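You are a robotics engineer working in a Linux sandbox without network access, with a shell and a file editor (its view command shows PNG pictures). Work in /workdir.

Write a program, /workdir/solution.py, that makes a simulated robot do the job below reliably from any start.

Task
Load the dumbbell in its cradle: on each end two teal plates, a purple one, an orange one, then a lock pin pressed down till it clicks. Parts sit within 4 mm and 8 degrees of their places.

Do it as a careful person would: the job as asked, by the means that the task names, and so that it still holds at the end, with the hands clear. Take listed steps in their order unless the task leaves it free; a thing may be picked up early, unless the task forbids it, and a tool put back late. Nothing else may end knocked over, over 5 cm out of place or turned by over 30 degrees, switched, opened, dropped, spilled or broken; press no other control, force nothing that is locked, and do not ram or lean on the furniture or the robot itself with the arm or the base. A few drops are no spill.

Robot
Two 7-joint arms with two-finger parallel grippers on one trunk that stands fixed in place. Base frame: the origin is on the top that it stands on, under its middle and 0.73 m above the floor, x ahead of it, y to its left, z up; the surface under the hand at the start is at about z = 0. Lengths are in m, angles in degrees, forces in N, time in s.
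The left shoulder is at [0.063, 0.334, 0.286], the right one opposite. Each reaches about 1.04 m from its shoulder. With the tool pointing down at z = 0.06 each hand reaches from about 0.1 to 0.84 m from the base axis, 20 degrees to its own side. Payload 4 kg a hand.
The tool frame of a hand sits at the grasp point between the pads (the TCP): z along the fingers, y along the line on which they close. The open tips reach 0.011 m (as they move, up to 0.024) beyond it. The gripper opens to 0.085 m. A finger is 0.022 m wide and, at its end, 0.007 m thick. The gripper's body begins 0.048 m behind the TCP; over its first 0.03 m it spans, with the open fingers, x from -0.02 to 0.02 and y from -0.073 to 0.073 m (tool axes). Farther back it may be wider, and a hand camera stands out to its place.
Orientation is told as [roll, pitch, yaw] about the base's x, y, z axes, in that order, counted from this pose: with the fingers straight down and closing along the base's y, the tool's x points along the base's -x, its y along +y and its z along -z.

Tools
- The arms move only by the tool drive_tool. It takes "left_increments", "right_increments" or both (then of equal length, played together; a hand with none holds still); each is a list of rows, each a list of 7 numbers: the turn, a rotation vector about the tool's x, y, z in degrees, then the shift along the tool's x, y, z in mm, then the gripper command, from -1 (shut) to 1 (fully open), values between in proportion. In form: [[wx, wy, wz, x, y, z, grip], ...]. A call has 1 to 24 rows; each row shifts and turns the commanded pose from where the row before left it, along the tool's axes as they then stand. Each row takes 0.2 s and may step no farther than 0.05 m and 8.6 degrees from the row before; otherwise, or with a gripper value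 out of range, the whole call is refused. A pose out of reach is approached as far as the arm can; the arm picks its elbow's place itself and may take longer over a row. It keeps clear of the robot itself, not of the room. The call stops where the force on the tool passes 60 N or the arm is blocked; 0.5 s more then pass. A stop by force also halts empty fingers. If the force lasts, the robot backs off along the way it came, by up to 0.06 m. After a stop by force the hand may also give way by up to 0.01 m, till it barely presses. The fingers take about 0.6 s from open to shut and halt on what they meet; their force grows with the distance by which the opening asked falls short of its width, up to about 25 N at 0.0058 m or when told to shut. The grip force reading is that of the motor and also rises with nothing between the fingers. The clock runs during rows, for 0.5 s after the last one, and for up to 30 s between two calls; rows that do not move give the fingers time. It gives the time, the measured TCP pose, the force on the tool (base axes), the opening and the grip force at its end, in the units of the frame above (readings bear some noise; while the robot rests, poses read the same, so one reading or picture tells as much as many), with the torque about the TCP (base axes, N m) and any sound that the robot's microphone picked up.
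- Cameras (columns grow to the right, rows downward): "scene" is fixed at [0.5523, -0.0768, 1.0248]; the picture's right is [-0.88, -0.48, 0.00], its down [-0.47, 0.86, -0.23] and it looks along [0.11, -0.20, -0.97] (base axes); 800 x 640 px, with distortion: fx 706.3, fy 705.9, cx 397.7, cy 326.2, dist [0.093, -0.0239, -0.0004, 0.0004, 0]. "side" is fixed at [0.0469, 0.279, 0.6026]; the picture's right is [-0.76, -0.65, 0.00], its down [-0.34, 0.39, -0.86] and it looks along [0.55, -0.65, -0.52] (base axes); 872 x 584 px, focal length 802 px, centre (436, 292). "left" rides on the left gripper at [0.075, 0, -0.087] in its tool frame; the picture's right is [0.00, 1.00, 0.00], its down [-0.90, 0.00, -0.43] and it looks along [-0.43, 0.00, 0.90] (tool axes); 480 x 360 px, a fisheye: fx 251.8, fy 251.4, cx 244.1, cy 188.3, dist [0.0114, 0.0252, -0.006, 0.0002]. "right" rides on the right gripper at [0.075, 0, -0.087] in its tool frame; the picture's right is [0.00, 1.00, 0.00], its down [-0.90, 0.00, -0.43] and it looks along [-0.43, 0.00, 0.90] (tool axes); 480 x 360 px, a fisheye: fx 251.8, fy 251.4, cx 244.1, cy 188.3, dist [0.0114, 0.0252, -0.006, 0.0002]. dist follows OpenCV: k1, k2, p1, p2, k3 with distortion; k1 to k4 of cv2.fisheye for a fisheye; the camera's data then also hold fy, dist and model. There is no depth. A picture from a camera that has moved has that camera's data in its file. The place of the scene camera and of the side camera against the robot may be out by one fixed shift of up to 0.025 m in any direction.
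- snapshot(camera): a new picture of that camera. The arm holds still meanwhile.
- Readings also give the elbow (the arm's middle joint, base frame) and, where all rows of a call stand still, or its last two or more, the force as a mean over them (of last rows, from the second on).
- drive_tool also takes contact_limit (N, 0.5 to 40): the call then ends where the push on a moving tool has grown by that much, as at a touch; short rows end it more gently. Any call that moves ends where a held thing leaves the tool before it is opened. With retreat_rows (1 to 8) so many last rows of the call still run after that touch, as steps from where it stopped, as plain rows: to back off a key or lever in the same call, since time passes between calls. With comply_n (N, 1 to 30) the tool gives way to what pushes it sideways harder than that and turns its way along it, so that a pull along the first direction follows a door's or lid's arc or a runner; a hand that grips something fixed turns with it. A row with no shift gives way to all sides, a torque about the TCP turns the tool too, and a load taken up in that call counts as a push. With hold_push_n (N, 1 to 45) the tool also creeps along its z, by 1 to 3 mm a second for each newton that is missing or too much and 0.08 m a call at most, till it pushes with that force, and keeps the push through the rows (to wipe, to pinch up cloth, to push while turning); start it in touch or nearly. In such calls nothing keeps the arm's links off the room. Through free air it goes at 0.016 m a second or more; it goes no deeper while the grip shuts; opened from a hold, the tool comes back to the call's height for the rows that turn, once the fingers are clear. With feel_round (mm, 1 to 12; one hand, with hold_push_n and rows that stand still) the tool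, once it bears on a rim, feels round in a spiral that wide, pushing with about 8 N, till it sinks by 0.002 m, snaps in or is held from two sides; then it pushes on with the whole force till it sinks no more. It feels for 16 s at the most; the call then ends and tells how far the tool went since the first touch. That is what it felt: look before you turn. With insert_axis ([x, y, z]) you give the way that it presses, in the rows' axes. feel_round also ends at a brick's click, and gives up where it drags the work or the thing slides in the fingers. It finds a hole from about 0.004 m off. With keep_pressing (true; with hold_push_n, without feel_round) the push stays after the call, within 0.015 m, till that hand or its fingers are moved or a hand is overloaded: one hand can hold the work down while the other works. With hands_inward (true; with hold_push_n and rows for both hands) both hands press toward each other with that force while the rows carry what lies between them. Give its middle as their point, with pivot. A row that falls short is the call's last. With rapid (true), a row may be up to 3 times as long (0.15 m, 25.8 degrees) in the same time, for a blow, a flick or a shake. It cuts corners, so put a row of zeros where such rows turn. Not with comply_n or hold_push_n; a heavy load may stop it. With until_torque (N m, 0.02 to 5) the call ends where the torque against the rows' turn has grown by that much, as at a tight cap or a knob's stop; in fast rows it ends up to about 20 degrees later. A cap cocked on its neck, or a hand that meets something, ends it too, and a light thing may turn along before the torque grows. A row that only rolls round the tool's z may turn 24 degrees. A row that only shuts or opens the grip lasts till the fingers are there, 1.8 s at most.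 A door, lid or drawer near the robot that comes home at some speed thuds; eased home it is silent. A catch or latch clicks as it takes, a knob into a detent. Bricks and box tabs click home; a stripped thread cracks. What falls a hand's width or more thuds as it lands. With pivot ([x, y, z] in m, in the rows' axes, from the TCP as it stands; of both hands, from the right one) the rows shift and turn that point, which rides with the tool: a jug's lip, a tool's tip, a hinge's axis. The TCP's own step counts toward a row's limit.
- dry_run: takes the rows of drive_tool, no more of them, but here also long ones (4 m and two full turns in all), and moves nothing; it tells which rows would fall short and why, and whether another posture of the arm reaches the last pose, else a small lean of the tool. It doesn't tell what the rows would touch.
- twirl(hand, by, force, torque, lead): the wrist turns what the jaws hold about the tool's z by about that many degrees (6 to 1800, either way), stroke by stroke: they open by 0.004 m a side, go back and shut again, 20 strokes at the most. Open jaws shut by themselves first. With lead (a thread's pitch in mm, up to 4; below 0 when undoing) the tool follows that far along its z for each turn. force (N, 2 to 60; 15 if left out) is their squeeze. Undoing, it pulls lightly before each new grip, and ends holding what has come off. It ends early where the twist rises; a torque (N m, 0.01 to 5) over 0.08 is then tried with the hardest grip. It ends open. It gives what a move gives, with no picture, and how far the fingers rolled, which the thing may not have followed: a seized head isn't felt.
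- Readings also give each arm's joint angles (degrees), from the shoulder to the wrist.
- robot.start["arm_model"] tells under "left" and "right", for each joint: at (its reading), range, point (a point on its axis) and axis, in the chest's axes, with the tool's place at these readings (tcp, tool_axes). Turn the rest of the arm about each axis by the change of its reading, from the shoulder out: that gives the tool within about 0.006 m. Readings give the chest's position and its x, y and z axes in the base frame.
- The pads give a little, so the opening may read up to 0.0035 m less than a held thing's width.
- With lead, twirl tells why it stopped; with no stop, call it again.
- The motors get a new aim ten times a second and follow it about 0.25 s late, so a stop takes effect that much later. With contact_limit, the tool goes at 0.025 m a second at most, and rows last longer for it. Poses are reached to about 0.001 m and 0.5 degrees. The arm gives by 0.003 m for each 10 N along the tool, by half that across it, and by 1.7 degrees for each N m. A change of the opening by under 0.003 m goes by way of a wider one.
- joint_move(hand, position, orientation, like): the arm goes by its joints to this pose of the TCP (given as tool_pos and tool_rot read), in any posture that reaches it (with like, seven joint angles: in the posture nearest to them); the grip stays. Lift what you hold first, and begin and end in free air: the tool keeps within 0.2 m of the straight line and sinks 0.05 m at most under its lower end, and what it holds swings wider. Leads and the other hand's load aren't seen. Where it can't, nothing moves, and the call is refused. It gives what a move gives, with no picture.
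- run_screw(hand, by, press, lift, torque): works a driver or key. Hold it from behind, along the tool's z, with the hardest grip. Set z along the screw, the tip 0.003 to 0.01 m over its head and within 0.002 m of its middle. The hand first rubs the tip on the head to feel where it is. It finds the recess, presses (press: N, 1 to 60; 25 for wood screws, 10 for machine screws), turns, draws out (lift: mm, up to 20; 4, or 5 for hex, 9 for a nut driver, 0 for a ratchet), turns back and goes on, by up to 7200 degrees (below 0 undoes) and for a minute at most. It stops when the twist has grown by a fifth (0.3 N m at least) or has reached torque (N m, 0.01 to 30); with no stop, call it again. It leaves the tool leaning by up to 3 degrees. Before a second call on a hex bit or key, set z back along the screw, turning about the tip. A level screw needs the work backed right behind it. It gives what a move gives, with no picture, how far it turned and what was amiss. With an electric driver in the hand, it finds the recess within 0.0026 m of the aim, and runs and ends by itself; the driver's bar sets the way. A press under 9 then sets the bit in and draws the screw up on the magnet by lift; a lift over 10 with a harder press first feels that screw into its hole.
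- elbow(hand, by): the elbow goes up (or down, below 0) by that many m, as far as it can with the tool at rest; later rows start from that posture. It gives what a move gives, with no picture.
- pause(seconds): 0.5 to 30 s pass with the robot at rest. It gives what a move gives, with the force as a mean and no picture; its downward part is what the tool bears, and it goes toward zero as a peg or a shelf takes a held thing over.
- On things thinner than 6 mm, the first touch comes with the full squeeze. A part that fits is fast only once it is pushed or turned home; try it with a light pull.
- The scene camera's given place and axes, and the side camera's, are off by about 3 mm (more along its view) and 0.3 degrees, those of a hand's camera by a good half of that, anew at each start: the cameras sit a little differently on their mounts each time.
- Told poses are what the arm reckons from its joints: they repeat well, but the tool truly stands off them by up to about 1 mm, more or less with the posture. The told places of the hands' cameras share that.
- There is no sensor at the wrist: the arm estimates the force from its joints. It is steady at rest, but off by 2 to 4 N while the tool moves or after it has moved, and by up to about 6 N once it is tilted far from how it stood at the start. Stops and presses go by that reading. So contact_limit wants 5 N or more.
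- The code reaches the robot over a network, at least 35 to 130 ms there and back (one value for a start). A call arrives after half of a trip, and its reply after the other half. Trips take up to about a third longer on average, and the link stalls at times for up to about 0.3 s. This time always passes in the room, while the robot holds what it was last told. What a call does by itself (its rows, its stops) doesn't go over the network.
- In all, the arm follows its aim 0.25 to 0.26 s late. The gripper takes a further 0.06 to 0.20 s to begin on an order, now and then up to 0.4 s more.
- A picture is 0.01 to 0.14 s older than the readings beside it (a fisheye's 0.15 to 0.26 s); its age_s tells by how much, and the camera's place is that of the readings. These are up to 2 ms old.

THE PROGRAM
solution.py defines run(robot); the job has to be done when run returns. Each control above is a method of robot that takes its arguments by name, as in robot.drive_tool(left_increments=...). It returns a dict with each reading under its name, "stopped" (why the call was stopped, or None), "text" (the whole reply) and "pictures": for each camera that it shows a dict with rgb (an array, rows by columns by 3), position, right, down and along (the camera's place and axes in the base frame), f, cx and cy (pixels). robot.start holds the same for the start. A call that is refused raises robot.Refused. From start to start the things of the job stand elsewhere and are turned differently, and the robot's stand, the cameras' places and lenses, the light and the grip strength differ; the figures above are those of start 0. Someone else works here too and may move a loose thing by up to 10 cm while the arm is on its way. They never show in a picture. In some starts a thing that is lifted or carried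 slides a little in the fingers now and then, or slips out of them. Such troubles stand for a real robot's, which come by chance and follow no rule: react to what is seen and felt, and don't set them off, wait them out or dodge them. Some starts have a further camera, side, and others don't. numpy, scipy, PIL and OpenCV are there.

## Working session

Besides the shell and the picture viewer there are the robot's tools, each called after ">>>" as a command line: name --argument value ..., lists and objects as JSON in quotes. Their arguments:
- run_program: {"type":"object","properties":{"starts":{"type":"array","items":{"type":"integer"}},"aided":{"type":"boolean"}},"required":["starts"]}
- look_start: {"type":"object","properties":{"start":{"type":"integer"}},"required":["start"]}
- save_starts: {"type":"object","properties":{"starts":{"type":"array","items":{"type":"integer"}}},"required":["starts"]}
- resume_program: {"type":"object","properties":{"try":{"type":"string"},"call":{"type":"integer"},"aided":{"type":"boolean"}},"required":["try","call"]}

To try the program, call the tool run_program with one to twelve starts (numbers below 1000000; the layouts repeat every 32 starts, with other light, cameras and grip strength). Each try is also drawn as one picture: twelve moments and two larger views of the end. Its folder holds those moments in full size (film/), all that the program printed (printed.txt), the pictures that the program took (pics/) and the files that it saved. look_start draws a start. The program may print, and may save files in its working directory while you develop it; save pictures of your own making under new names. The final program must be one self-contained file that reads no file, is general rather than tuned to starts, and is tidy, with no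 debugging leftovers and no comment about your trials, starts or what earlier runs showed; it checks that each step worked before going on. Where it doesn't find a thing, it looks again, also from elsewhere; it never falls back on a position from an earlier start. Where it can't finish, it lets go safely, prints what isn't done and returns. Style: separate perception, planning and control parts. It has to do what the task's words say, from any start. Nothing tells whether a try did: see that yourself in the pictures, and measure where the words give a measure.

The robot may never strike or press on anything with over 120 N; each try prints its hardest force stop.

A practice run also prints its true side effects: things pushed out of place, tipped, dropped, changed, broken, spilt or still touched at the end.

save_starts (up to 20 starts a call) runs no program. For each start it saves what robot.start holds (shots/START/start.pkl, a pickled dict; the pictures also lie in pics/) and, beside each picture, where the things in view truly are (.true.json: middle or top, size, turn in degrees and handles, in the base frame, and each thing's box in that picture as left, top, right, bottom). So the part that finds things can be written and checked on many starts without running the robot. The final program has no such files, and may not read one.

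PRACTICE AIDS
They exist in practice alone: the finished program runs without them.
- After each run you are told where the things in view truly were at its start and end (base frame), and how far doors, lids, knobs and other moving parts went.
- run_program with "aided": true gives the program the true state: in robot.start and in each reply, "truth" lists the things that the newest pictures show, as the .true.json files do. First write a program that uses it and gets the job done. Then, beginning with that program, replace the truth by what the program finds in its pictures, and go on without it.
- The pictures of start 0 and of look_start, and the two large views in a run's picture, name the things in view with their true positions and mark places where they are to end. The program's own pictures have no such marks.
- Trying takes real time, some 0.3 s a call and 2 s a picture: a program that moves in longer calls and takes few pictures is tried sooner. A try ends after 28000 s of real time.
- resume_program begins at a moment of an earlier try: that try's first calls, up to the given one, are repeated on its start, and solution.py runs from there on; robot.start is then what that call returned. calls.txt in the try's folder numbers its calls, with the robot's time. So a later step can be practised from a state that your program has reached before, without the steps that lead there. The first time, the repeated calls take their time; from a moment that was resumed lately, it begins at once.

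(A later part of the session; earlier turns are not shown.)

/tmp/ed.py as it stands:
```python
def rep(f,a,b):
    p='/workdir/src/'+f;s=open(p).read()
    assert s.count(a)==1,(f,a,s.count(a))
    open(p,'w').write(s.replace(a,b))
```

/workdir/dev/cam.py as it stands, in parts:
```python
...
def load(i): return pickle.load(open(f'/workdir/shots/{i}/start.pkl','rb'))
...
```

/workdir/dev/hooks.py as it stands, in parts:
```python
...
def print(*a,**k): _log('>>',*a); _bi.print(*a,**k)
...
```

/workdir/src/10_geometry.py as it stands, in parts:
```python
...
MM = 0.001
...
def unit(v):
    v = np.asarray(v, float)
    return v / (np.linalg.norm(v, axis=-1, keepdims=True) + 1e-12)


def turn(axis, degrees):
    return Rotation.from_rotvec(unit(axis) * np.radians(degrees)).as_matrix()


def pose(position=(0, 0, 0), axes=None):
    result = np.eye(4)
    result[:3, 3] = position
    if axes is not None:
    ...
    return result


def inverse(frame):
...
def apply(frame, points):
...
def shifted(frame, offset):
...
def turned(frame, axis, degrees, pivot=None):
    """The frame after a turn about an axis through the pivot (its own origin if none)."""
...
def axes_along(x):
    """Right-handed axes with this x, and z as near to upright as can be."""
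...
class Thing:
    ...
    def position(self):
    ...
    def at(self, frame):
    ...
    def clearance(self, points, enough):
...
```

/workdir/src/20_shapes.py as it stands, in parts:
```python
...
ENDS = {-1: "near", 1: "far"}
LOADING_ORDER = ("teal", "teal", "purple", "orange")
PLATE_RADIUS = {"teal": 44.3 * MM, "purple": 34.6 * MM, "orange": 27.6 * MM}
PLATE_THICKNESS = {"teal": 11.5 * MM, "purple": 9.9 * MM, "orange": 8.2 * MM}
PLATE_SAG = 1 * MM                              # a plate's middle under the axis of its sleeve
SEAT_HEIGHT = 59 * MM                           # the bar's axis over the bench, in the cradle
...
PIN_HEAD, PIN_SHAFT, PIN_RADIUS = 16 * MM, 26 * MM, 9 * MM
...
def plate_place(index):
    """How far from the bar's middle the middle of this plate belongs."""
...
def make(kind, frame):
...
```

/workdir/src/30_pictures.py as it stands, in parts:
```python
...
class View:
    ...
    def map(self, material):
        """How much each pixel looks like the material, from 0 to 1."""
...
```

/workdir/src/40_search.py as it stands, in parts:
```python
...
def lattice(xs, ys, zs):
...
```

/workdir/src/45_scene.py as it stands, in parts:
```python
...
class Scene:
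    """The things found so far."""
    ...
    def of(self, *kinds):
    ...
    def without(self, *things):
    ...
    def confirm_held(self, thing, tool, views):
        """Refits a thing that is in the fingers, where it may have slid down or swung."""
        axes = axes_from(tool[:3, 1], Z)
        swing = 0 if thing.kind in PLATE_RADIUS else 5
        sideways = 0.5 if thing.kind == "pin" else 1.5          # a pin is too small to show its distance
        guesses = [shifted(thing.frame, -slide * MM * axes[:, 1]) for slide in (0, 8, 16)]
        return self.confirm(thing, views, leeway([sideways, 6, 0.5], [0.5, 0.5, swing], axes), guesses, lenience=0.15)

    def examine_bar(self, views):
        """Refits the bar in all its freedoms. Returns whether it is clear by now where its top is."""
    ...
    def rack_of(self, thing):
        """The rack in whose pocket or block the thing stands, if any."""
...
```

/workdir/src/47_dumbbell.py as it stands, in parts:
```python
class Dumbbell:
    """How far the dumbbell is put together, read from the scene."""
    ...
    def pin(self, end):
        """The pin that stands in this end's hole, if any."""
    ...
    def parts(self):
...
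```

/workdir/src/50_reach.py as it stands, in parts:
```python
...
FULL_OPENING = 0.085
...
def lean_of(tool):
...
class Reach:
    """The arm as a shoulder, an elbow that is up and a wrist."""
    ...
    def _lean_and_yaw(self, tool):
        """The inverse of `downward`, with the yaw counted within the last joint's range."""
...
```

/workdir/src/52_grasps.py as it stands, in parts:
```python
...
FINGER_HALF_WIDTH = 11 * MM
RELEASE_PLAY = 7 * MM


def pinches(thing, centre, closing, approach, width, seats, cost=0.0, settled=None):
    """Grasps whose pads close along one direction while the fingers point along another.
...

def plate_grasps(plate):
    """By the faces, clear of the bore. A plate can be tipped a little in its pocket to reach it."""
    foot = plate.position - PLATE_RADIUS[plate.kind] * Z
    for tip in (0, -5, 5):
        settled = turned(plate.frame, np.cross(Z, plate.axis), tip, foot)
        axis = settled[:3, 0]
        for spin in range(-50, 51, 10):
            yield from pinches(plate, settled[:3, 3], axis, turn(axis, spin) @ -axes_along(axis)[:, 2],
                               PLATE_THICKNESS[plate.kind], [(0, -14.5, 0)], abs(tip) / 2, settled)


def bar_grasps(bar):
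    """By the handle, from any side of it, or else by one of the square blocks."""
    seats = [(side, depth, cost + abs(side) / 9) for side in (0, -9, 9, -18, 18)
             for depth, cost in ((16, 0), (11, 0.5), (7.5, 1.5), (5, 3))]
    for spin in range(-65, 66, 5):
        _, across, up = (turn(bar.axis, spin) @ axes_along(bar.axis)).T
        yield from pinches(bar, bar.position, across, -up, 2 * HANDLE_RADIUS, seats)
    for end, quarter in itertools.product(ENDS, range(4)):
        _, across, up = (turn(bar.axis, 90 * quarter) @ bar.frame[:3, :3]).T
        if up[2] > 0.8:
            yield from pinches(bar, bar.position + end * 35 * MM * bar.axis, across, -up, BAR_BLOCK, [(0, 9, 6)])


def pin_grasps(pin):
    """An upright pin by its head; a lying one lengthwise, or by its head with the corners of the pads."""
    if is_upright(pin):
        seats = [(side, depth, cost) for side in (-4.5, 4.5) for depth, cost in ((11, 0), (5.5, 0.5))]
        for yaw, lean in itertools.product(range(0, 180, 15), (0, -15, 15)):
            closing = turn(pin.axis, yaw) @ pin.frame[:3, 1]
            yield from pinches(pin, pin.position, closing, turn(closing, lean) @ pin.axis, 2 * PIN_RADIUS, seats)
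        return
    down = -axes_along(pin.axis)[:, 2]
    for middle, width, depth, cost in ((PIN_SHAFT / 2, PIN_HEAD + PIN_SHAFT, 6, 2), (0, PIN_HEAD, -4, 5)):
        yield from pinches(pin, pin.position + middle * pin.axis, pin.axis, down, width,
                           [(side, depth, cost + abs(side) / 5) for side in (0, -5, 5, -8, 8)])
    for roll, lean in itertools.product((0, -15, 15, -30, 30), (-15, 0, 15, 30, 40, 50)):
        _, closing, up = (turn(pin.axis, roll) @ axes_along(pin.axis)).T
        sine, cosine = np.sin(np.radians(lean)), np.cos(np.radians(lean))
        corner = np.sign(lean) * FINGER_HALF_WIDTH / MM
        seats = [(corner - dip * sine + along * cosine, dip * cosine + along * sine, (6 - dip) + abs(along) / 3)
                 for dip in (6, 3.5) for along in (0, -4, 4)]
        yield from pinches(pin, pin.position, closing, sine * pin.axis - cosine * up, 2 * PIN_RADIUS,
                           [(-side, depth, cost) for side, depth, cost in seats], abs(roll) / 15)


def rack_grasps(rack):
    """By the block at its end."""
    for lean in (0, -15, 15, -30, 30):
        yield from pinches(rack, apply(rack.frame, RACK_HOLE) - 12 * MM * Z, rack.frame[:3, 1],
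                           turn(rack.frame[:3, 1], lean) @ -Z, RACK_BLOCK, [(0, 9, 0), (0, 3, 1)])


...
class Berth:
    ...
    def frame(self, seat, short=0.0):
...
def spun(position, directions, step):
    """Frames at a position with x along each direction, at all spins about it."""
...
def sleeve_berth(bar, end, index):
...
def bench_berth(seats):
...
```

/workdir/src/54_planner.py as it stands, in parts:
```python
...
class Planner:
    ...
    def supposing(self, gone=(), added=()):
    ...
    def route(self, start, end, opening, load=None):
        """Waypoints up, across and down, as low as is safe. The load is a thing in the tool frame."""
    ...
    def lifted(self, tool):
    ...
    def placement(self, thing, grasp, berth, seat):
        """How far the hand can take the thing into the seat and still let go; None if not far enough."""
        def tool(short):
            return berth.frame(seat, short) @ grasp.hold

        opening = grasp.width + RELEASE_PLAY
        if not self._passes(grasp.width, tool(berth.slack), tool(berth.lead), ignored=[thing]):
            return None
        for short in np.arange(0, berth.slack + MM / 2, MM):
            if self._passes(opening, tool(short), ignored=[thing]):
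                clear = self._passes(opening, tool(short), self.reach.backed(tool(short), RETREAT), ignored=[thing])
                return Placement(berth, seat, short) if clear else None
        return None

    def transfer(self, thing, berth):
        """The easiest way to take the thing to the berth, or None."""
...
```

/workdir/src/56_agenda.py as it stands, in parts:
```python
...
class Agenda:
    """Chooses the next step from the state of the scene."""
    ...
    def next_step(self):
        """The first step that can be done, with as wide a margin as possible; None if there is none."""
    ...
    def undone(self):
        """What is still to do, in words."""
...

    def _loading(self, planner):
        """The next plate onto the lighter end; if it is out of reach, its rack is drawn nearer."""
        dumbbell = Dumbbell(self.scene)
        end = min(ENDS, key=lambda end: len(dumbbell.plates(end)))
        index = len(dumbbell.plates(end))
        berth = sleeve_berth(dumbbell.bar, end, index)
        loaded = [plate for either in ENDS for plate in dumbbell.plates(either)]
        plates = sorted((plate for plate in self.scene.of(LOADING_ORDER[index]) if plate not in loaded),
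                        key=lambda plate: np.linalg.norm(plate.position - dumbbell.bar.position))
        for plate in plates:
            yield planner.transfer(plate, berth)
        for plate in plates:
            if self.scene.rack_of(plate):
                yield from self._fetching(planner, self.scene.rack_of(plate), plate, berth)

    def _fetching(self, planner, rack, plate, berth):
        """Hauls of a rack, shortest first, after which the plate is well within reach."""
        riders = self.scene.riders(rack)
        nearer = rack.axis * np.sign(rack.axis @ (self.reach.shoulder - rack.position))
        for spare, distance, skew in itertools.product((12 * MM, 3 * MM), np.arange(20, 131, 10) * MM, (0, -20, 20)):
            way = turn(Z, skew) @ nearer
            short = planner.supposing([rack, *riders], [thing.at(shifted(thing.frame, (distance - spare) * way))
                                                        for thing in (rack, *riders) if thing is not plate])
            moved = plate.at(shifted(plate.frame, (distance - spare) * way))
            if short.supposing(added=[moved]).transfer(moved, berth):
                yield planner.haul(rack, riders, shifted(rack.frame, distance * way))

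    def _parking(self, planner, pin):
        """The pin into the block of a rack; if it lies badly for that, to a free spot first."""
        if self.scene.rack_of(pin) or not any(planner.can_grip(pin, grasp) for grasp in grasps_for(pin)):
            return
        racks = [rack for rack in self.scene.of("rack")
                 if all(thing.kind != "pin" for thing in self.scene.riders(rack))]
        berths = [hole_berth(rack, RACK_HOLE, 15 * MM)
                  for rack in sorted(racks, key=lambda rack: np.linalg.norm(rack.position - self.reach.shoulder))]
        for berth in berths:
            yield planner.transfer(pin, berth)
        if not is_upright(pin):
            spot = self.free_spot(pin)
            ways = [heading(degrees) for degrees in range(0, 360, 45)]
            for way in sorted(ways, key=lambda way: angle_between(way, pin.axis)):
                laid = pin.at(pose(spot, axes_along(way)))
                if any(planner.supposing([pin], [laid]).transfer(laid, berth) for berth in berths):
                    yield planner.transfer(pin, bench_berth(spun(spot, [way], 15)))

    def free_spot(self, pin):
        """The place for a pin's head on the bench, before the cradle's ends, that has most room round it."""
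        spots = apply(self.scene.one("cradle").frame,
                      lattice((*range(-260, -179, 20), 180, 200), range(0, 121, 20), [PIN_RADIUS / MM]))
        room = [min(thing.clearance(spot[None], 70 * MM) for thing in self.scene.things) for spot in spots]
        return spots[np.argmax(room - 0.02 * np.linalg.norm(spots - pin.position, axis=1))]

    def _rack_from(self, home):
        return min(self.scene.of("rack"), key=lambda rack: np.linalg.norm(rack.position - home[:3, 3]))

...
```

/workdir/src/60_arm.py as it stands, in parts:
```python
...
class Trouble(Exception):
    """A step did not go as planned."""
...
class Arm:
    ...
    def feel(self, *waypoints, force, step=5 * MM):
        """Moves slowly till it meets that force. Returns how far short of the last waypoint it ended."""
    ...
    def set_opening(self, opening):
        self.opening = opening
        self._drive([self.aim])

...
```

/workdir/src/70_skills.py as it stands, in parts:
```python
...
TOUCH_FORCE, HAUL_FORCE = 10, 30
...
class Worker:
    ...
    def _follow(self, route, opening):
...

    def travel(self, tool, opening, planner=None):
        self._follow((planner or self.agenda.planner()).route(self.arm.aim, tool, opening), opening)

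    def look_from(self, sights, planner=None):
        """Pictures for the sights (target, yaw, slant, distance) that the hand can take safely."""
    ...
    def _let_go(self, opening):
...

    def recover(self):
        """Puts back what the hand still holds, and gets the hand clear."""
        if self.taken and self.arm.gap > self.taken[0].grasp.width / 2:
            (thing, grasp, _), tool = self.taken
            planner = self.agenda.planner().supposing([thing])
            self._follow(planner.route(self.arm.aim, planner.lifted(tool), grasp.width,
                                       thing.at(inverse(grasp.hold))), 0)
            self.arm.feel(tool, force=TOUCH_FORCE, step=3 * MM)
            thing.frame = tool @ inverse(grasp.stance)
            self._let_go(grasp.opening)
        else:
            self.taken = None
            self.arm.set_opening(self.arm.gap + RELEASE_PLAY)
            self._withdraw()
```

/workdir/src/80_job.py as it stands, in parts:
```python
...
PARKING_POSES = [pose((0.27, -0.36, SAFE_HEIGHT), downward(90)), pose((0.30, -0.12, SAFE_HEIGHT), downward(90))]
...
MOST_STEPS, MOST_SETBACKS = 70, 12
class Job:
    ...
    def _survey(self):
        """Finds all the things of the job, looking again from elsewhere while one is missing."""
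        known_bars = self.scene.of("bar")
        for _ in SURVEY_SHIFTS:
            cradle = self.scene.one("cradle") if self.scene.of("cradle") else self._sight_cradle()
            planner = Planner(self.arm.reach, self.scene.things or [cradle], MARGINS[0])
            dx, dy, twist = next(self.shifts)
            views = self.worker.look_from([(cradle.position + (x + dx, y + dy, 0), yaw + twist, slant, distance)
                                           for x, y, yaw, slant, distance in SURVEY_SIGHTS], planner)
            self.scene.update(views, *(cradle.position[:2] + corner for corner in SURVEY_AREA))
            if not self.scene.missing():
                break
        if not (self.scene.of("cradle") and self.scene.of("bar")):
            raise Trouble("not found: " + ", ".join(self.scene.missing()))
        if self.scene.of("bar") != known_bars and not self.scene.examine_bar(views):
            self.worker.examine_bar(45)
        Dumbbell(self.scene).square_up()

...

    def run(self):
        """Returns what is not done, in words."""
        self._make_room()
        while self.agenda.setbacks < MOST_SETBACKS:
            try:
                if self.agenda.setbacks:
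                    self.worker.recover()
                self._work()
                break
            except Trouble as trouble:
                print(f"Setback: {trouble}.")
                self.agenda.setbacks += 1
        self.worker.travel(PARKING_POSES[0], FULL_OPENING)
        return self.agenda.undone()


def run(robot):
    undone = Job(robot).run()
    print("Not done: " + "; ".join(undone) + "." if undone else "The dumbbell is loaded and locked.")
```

View /workdir/v/a.png

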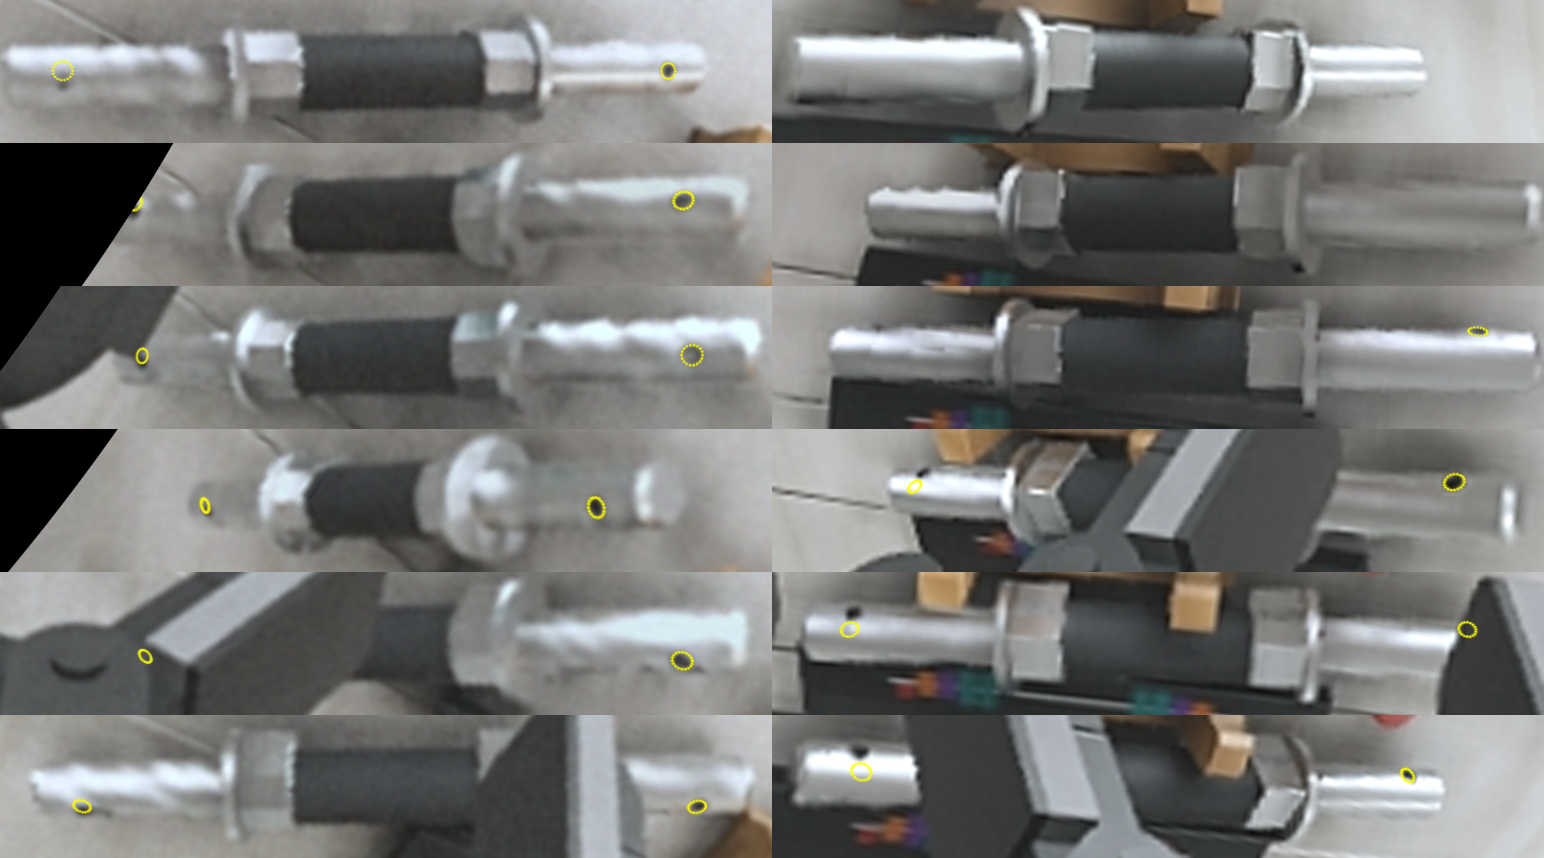

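```bash
cd /workdir && export OMP_NUM_THREADS=1 OPENBLAS_NUM_THREADS=1; python3 - <<'E'
exec(open('/workdir/dev/ed.py').read())
s=open('/workdir/src/52_grasps.py').read()
a=s.index('def plate_grasps');b=s.index('def bar_grasps')
s=s[:a]+'''def corner_pinches(thing, closing, lean, width, places):
    """Grasps from above, leant about the closing direction, that bring a corner of the pads low.

    A place is: how far (mm) that corner lies under the thing's middle, how far ahead of it, and a cost.
    """
    up = unit(Z - closing[2] * closing)
    sine, cosine = np.sin(np.radians(lean)), np.cos(np.radians(lean))
    corner = np.sign(lean) * FINGER_HALF_WIDTH / MM
    seats = [(dip * sine - corner - ahead * cosine, dip * cosine + ahead * sine, cost) for dip, ahead, cost in places]
    return pinches(thing, thing.position, closing, sine * np.cross(closing, up) - cosine * up, width, seats)


def face_grasps(plate):
    """By the faces, clear of the bore. A plate can be tipped a little in its pocket to reach it."""
    radius = PLATE_RADIUS[plate.kind]
    seats = [(0, -14.5, 0)] + [(0, overlap - radius / MM, 4) for overlap in (17, 11) if radius / MM - overlap > 17]
    for tip in (0, -5, 5):
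        settled = turned(plate.frame, np.cross(Z, plate.axis), tip, plate.position - radius * Z)
        axis = settled[:3, 0]
        for spin in range(-50, 51, 10):
            yield from pinches(plate, settled[:3, 3], axis, turn(axis, spin) @ -axes_along(axis)[:, 2],
                               PLATE_THICKNESS[plate.kind], seats, abs(tip) / 2, settled)


def rim_grasps(plate):
    """Across the rim. A plate that is wider than the hand opens is taken across a chord."""
    radius, half = PLATE_RADIUS[plate.kind], PLATE_THICKNESS[plate.kind] / MM / 2
    flat = abs(plate.axis[2]) > 0.95
    level = unit(np.cross(axes_along(plate.axis)[:, 2] if flat else Z, plate.axis))
    for closing in (turn(plate.axis, spin) @ level for spin in (range(0, 360, 15) if flat else (0, 180))):
        if 2 * radius < FULL_OPENING:
            dips = [(half - 2.7, 9), (half - 1.4, 8)] if flat else [(9, 8)]
            for lean in (0, 25, 35, 45):
                yield from corner_pinches(plate, closing, lean, 2 * radius, [(dip, 0, cost) for dip, cost in dips])
        elif flat:
            yield from corner_pinches(plate, closing, 25, 2 * np.sqrt(radius ** 2 - CHORD_OFFSET ** 2),
                                      [(half - 1.4, CHORD_OFFSET / MM + 4, 8)])


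def plate_grasps(plate):
    return itertools.chain(face_grasps(plate) if abs(plate.axis[2]) < 0.85 else (), rim_grasps(plate))


'''+s[b:]
a=s.index('    for roll, lean in itertools.product((0, -15, 15, -30, 30)');b=s.index('def rack_grasps')
s=s[:a]+'''    for roll, lean in itertools.product((0, -15, 15, -30, 30), (-15, 0, 15, 30, 40, 50)):
        closing = turn(pin.axis, roll) @ axes_along(pin.axis)[:, 1]
        places = [(dip, ahead, 6 - dip + abs(ahead) / 3 + abs(roll) / 15) for dip in (6, 3.5) for ahead in (0, -4, 4)]
        yield from corner_pinches(pin, closing, lean, 2 * PIN_RADIUS, places)


'''+s[b:]
s=s.replace('RELEASE_PLAY = 7 * MM\n','RELEASE_PLAY = 7 * MM\nCHORD_OFFSET = 14.5 * MM\n')
open('/workdir/src/52_grasps.py','w').write(s)
rep('45_scene.py','''        swing = 0 if thing.kind in PLATE_RADIUS else 5
''','')
rep('45_scene.py','[0.5, 0.5, swing]','[0.5, 0.5, 5]')

s=open('/workdir/src/56_agenda.py').read()
a=s.index('    def _loading');b=s.index('    def _fetching')
s=s[:a]+'''    def _loading(self, planner):
        """The next plate onto the lighter end; if it cannot go there at once, it is first put handier."""
        dumbbell = Dumbbell(self.scene)
        end = min(ENDS, key=lambda end: len(dumbbell.plates(end)))
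        index = len(dumbbell.plates(end))
        berth = sleeve_berth(dumbbell.bar, end, index)
        entry = berth.frame(berth.seats[0], berth.lead)[:3, 3]
        plates = sorted((plate for plate in self.scene.of(LOADING_ORDER[index]) if plate not in dumbbell.parts()),
                        key=lambda plate: np.linalg.norm(plate.position - entry))
        for plate in plates:
            yield planner.transfer(plate, berth)
            if not self.scene.rack_of(plate):
                yield from self._standing_up(planner, plate, berth)
        for plate in plates:
            if self.scene.rack_of(plate):
                yield from self._fetching(planner, self.scene.rack_of(plate), plate, berth)

    def _standing_up(self, planner, plate, berth):
        """A plate that fell badly is stood on its rim at a free spot, from where it can go to the berth."""
        for spot in self._free_spots(plate, PLATE_RADIUS[plate.kind]):
            stood = [plate.at(pose(spot, turn(Z, yaw))) for yaw in range(0, 180, 30)]
            ways = [side * trial.axis for trial in stood for side in (1, -1)
                    if planner.supposing([plate], [trial]).transfer(trial, berth)]
            if ways:
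                yield planner.transfer(plate, bench_berth(spun(spot, ways, 15)))

'''+s[b:]
a=s.index('    def free_spot');b=s.index('    def _rack_from')
s=s[:a]+'''    def _free_spots(self, thing, height):
        """A few places over the bench, beside the cradle, that have much room round them."""
        spots = apply(self.scene.one("cradle").frame,
                      lattice((*range(-260, -179, 20), 180, 200), range(0, 121, 20), [height / MM]))
        room = [min(other.clearance(spot[None], 70 * MM) for other in self.scene.without(thing)) for spot in spots]
        chosen = []
        for spot in spots[np.argsort(0.02 * np.linalg.norm(spots - thing.position, axis=1) - room)]:
            if all(np.linalg.norm(spot - other) > 55 * MM for other in (thing.position, *chosen)):
                chosen.append(spot)
        return chosen[:3]

'''+s[b:]
s=s.replace('spot = self.free_spot(pin)','spot = self._free_spots(pin, PIN_RADIUS)[0]')
open('/workdir/src/56_agenda.py','w').write(s)

rep('80_job.py','''        if self.scene.of("bar") != known_bars and not self.scene.examine_bar(views):
            self.worker.examine_bar(45)''','''        if self.scene.of("bar") != known_bars:
            if not self.scene.examine_bar(views) or Dumbbell(self.scene).roll > 15:
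                self.worker.examine_bar(45)''')
s=open('/workdir/src/80_job.py').read()
a=s.index('    def run(self)');b=s.index('def run(robot)')
s=s[:a]+'''    def _succeeds(self, action):
        try:
            action()
            return True
        except (Trouble, self.robot.Refused) as trouble:
            print(f"Setback: {trouble}.")
            self.agenda.setbacks += 1
            return False

    def run(self):
        """Returns what is not done, in words."""
        self._succeeds(self._make_room)
        while self.agenda.setbacks < MOST_SETBACKS and not self._succeeds(self._work):
            if not self._succeeds(self.worker.put_back):
                self._succeeds(self.worker.put_down)
        self._succeeds(lambda: self.worker.travel(PARKING_POSES[0], FULL_OPENING))
        return self.agenda.undone()


'''+s[b:]
open('/workdir/src/80_job.py','w').write(s)
s=open('/workdir/src/70_skills.py').read()
a=s.index('    def recover(self)')
s=s[:a]+'''    # ---- after a setback

    def put_back(self):
        """Puts what the hand still holds back where it came from, and gets the hand clear."""
        if self.taken and self.arm.gap > self.taken[0].grasp.width / 2:
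            (thing, grasp, _), tool = self.taken
            planner = self.agenda.planner().supposing([thing])
            self._follow(planner.route(self.arm.aim, planner.lifted(tool), grasp.width,
                                       thing.at(inverse(grasp.hold))), 0)
            self.arm.feel(tool, force=TOUCH_FORCE, step=3 * MM)
            thing.frame = tool @ inverse(grasp.stance)
        self._let_go(self.arm.gap + RELEASE_PLAY)

    def put_down(self):
        """Lowers what the hand holds onto whatever lies under it, and lets go."""
        if self.taken and self.arm.gap > self.taken[0].grasp.width / 2:
            self.arm.feel(shifted(self.arm.aim, -self.arm.aim[2, 3] * Z), force=TOUCH_FORCE)
        self._let_go(self.arm.gap + RELEASE_PLAY)
'''
open('/workdir/src/70_skills.py','w').write(s)
rep('70_skills.py','''    def travel(self, tool, opening, planner=None):
''','''    def travel(self, tool, opening, planner=None):
        if self.taken:
            raise Trouble("the hand is not free")
''')
rep('60_arm.py','''        self.opening = opening
''','''        self.opening = min(opening, FULL_OPENING)
''')
rep('54_planner.py','opening = grasp.width + RELEASE_PLAY','opening = min(grasp.width + RELEASE_PLAY, FULL_OPENING)')
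E
cat > dev/t_drop.py <<'E'
# offline: plans for dropped plates. t_drop.py
exec(open('/workdir/dev/lib.py').read())
import time
R=pickle.load(open('/workdir/v/truth_scenes.pkl','rb'))
def desc(r,t): 
    l,y=r._lean_and_yaw(t);return 'y%.0f l%.0f'%(y,lean_of(t))
def one(a):
    s,index,end,rel,axis=a
    sc=Scene();sc.things=[make(k,f) for k,f in R[s][0]];c=sc.one('cradle');bar=sc.one('bar');bar.frame=shifted(c.frame,SEAT_HEIGHT*Z)
    free=sc.of(*PLATE_RADIUS)
    def take(k,e):
        p=min([p for p in free if p.kind==k],key=lambda p:-e*p.position[0]);free.remove(p);return p
    for i in range(index+1):
        for e in ENDS:
            if i<index or e<end: take(LOADING_ORDER[i],e).frame=bar.frame@pose([e*plate_place(i),0,-PLATE_SAG])
    p=take(LOADING_ORDER[index],end);k=p.kind
    p.frame=pose(c.position+np.r_[rel[:2],rel[2]]*MM+(PLATE_THICKNESS[k]/2 if axis[2]>.9 else PLATE_RADIUS[k])*Z,axes_along(np.array(axis,float)))
    reach=Reach(load(s),'right');ag=Agenda(reach,sc);out=[]
    for n in range(3):
        t0=time.time();st=ag.next_step();dt=time.time()-t0
        if not isinstance(st,Transfer): out.append('%s [%.0fs]'%(type(st).__name__,dt));break
        q=st.placement;f=q.berth.frame(q.seat,q.short)
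        out.append('%s%s>%s(%s|%s sh%.0f c%.1f w%.0f)[%.0fs]'%(st.thing.kind,'*'*(st.thing is p),q.berth.host.kind,desc(reach,st.thing.frame@st.grasp.stance),desc(reach,f@st.grasp.hold),q.short*1e3,st.grasp.cost,st.grasp.width*1e3,dt))
        st.thing.frame=f
        if q.berth.host.kind=='bar' and st.thing is p: break
    print(a,' '.join(out),flush=True)
J=[(22,i,e,(e*136,0,0),(1,0,0)) for i in (1,2,3) for e in (-1,1)]+[(22,i,e,(e*170,60,0),(0,0,1)) for i in (1,2,3) for e in (-1,1)]
if __name__=='__main__':
    from multiprocessing import Pool
    with Pool(2) as P: P.map(one,J,1)
E
timeout 550 python3 dev/t_drop.py
```

```text
(22, 1, 1, (136, 0, 0), (1, 0, 0)) teal*>bar(y270 l0|y270 l0 sh20 c4.0 w12)[0s]
(22, 1, -1, (-136, 0, 0), (1, 0, 0)) teal*>bar(y270 l0|y270 l0 sh20 c4.0 w12)[0s]
(22, 2, -1, (-136, 0, 0), (1, 0, 0)) purple*>bar(y180 l0|y180 l0 sh9 c8.0 w69)[0s]
(22, 2, 1, (136, 0, 0), (1, 0, 0)) purple*>bar(y180 l0|y180 l0 sh9 c8.0 w69)[0s]
(22, 3, -1, (-136, 0, 0), (1, 0, 0)) orange*>bar(y270 l50|y270 l0 sh20 c0.0 w8)[0s]
(22, 3, 1, (136, 0, 0), (1, 0, 0)) orange*>bar(y270 l50|y270 l0 sh20 c0.0 w8)[0s]
(22, 1, -1, (-170, 60, 0), (0, 0, 1)) teal>bar(y269 l0|y270 l0 sh20 c0.0 w12)[5s] Stroke [0s]
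(22, 2, -1, (-170, 60, 0), (0, 0, 1)) purple*>bench(y225 l45|y133 l52 sh3 c9.0 w69)[5s] purple*>bar(y210 l20|y270 l5 sh20 c0.0 w10)[0s]
(22, 2, 1, (170, 60, 0), (0, 0, 1)) purple*>bench(y270 l35|y128 l56 sh0 c9.0 w69)[2s] purple*>bar(y210 l0|y270 l5 sh20 c0.0 w10)[0s]
(22, 3, -1, (-170, 60, 0), (0, 0, 1)) orange>bar(y269 l10|y270 l0 sh20 c0.0 w8)[6s] Stroke [0s]
(22, 3, 1, (170, 60, 0), (0, 0, 1)) orange*>bench(y270 l35|y128 l56 sh3 c9.0 w55)[2s] orange*>bar(y210 l0|y270 l5 sh20 c0.0 w8)[0s]
(22, 1, 1, (170, 60, 0), (0, 0, 1)) NoneType [67s]
```

```bash
cd /workdir && ls -la . src dev && wc -l src/*.py
```

```text
.:
total 148
drwxr-xr-x  9 agent agent   4096 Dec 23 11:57 .
drwxr-xr-x 22 root  root    4096 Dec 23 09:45 ..
drwxr-xr-x  2 agent agent   4096 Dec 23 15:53 dev
drwxr-xr-x  2 agent agent   4096 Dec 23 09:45 pics
drwxr-xr-x 44 agent agent   4096 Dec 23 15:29 runs
drwxr-xr-x 34 agent agent   4096 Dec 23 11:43 shots
-rw-r--r--  1 agent agent 107929 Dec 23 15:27 solution.py
drwxr-xr-x  2 agent agent   4096 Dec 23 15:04 src
drwxr-xr-x  3 agent agent   4096 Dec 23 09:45 start0
drwxr-xr-x  2 agent agent   4096 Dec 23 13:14 v

dev:
total 164
drwxr-xr-x 2 agent agent 4096 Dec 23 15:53 .
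drwxr-xr-x 9 agent agent 4096 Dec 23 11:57 ..
-rw-r--r-- 1 agent agent  364 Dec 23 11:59 build.py
-rw-r--r-- 1 agent agent 1268 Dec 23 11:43 cam.py
-rw-r--r-- 1 agent agent 3196 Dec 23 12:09 e1.py
-rw-r--r-- 1 agent agent 2416 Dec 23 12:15 e2.py
-rw-r--r-- 1 agent agent  952 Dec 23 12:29 e3.py
-rw-r--r-- 1 agent agent 1005 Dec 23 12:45 e4.py
-rw-r--r-- 1 agent agent 1552 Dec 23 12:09 e_lib.py
-rw-r--r-- 1 agent agent 1031 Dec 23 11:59 e_views.py
-rw-r--r-- 1 agent agent  137 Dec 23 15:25 ed.py
-rw-r--r-- 1 agent agent 2268 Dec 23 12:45 hooks.py
-rwxr-xr-x 1 agent agent  398 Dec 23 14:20 lg.sh
-rw-r--r-- 1 agent agent 3560 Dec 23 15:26 lib.py
-rw-r--r-- 1 agent agent 1533 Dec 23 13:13 mk_truth.py
-rw-r--r-- 1 agent agent  760 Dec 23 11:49 mont.py
-rw-r--r-- 1 agent agent 1655 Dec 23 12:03 t_cal.py
-rw-r--r-- 1 agent agent 1796 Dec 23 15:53 t_drop.py
-rw-r--r-- 1 agent agent  985 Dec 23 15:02 t_held.py
-rw-r--r-- 1 agent agent 1247 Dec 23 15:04 t_hole.py
-rw-r--r-- 1 agent agent 1278 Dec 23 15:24 t_pin.py
-rw-r--r-- 1 agent agent 3301 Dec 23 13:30 t_plan.py
-rw-r--r-- 1 agent agent  743 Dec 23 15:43 t_roll.py
-rw-r--r-- 1 agent agent 1207 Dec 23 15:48 t_roll2.py
-rw-r--r-- 1 agent agent 1894 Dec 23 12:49 t_search.py
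-rw-r--r-- 1 agent agent 1457 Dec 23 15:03 t_shape.py
-rw-r--r-- 1 agent agent 1570 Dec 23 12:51 t_survey.py
-rw-r--r-- 1 agent agent  503 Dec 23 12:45 t_v.py
-rw-r--r-- 1 agent agent  777 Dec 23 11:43 tools_a.py
-rw-r--r-- 1 agent agent 2642 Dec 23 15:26 trace.py
-rw-r--r-- 1 agent agent  530 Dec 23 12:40 v1.py
-rw-r--r-- 1 agent agent 1029 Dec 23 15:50 v10.py
-rw-r--r-- 1 agent agent  333 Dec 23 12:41 v2.py
-rw-r--r-- 1 agent agent  249 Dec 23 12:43 v3.py
-rw-r--r-- 1 agent agent  675 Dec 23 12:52 v4.py
-rw-r--r-- 1 agent agent 1045 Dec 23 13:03 v5.py
-rw-r--r-- 1 agent agent  670 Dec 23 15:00 v6.py
-rw-r--r-- 1 agent agent  462 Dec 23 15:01 v7.py
-rw-r--r-- 1 agent agent  793 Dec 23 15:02 v8.py
-rw-r--r-- 1 agent agent  621 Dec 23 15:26 v9.py
-rw-r--r-- 1 agent agent 2358 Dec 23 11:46 x_base.py

src:
total 152
drwxr-xr-x 2 agent agent  4096 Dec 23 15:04 .
drwxr-xr-x 9 agent agent  4096 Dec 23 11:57 ..
-rw-r--r-- 1 agent agent   319 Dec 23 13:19 00_head.py
-rw-r--r-- 1 agent agent  9654 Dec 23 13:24 10_geometry.py
-rw-r--r-- 1 agent agent  6530 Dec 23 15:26 20_shapes.py
-rw-r--r-- 1 agent agent 14649 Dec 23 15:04 30_pictures.py
-rw-r--r-- 1 agent agent  9132 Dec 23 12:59 40_search.py
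-rw-r--r-- 1 agent agent 13811 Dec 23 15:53 45_scene.py
-rw-r--r-- 1 agent agent  4171 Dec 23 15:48 47_dumbbell.py
-rw-r--r-- 1 agent agent  4657 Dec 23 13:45 50_reach.py
-rw-r--r-- 1 agent agent  8177 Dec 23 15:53 52_grasps.py
-rw-r--r-- 1 agent agent 11429 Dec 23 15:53 54_planner.py
-rw-r--r-- 1 agent agent  9553 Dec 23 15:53 56_agenda.py
-rw-r--r-- 1 agent agent  4321 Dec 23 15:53 60_arm.py
-rw-r--r-- 1 agent agent  8711 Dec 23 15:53 70_skills.py
-rw-r--r-- 1 agent agent  4710 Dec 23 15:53 80_job.py
    11 src/00_head.py
   250 src/10_geometry.py
   143 src/20_shapes.py
   273 src/30_pictures.py
   169 src/40_search.py
   273 src/45_scene.py
    83 src/47_dumbbell.py
    91 src/50_reach.py
   160 src/52_grasps.py
   199 src/54_planner.py
   174 src/56_agenda.py
   102 src/60_arm.py
   180 src/70_skills.py
    99 src/80_job.py
  2207 total
```

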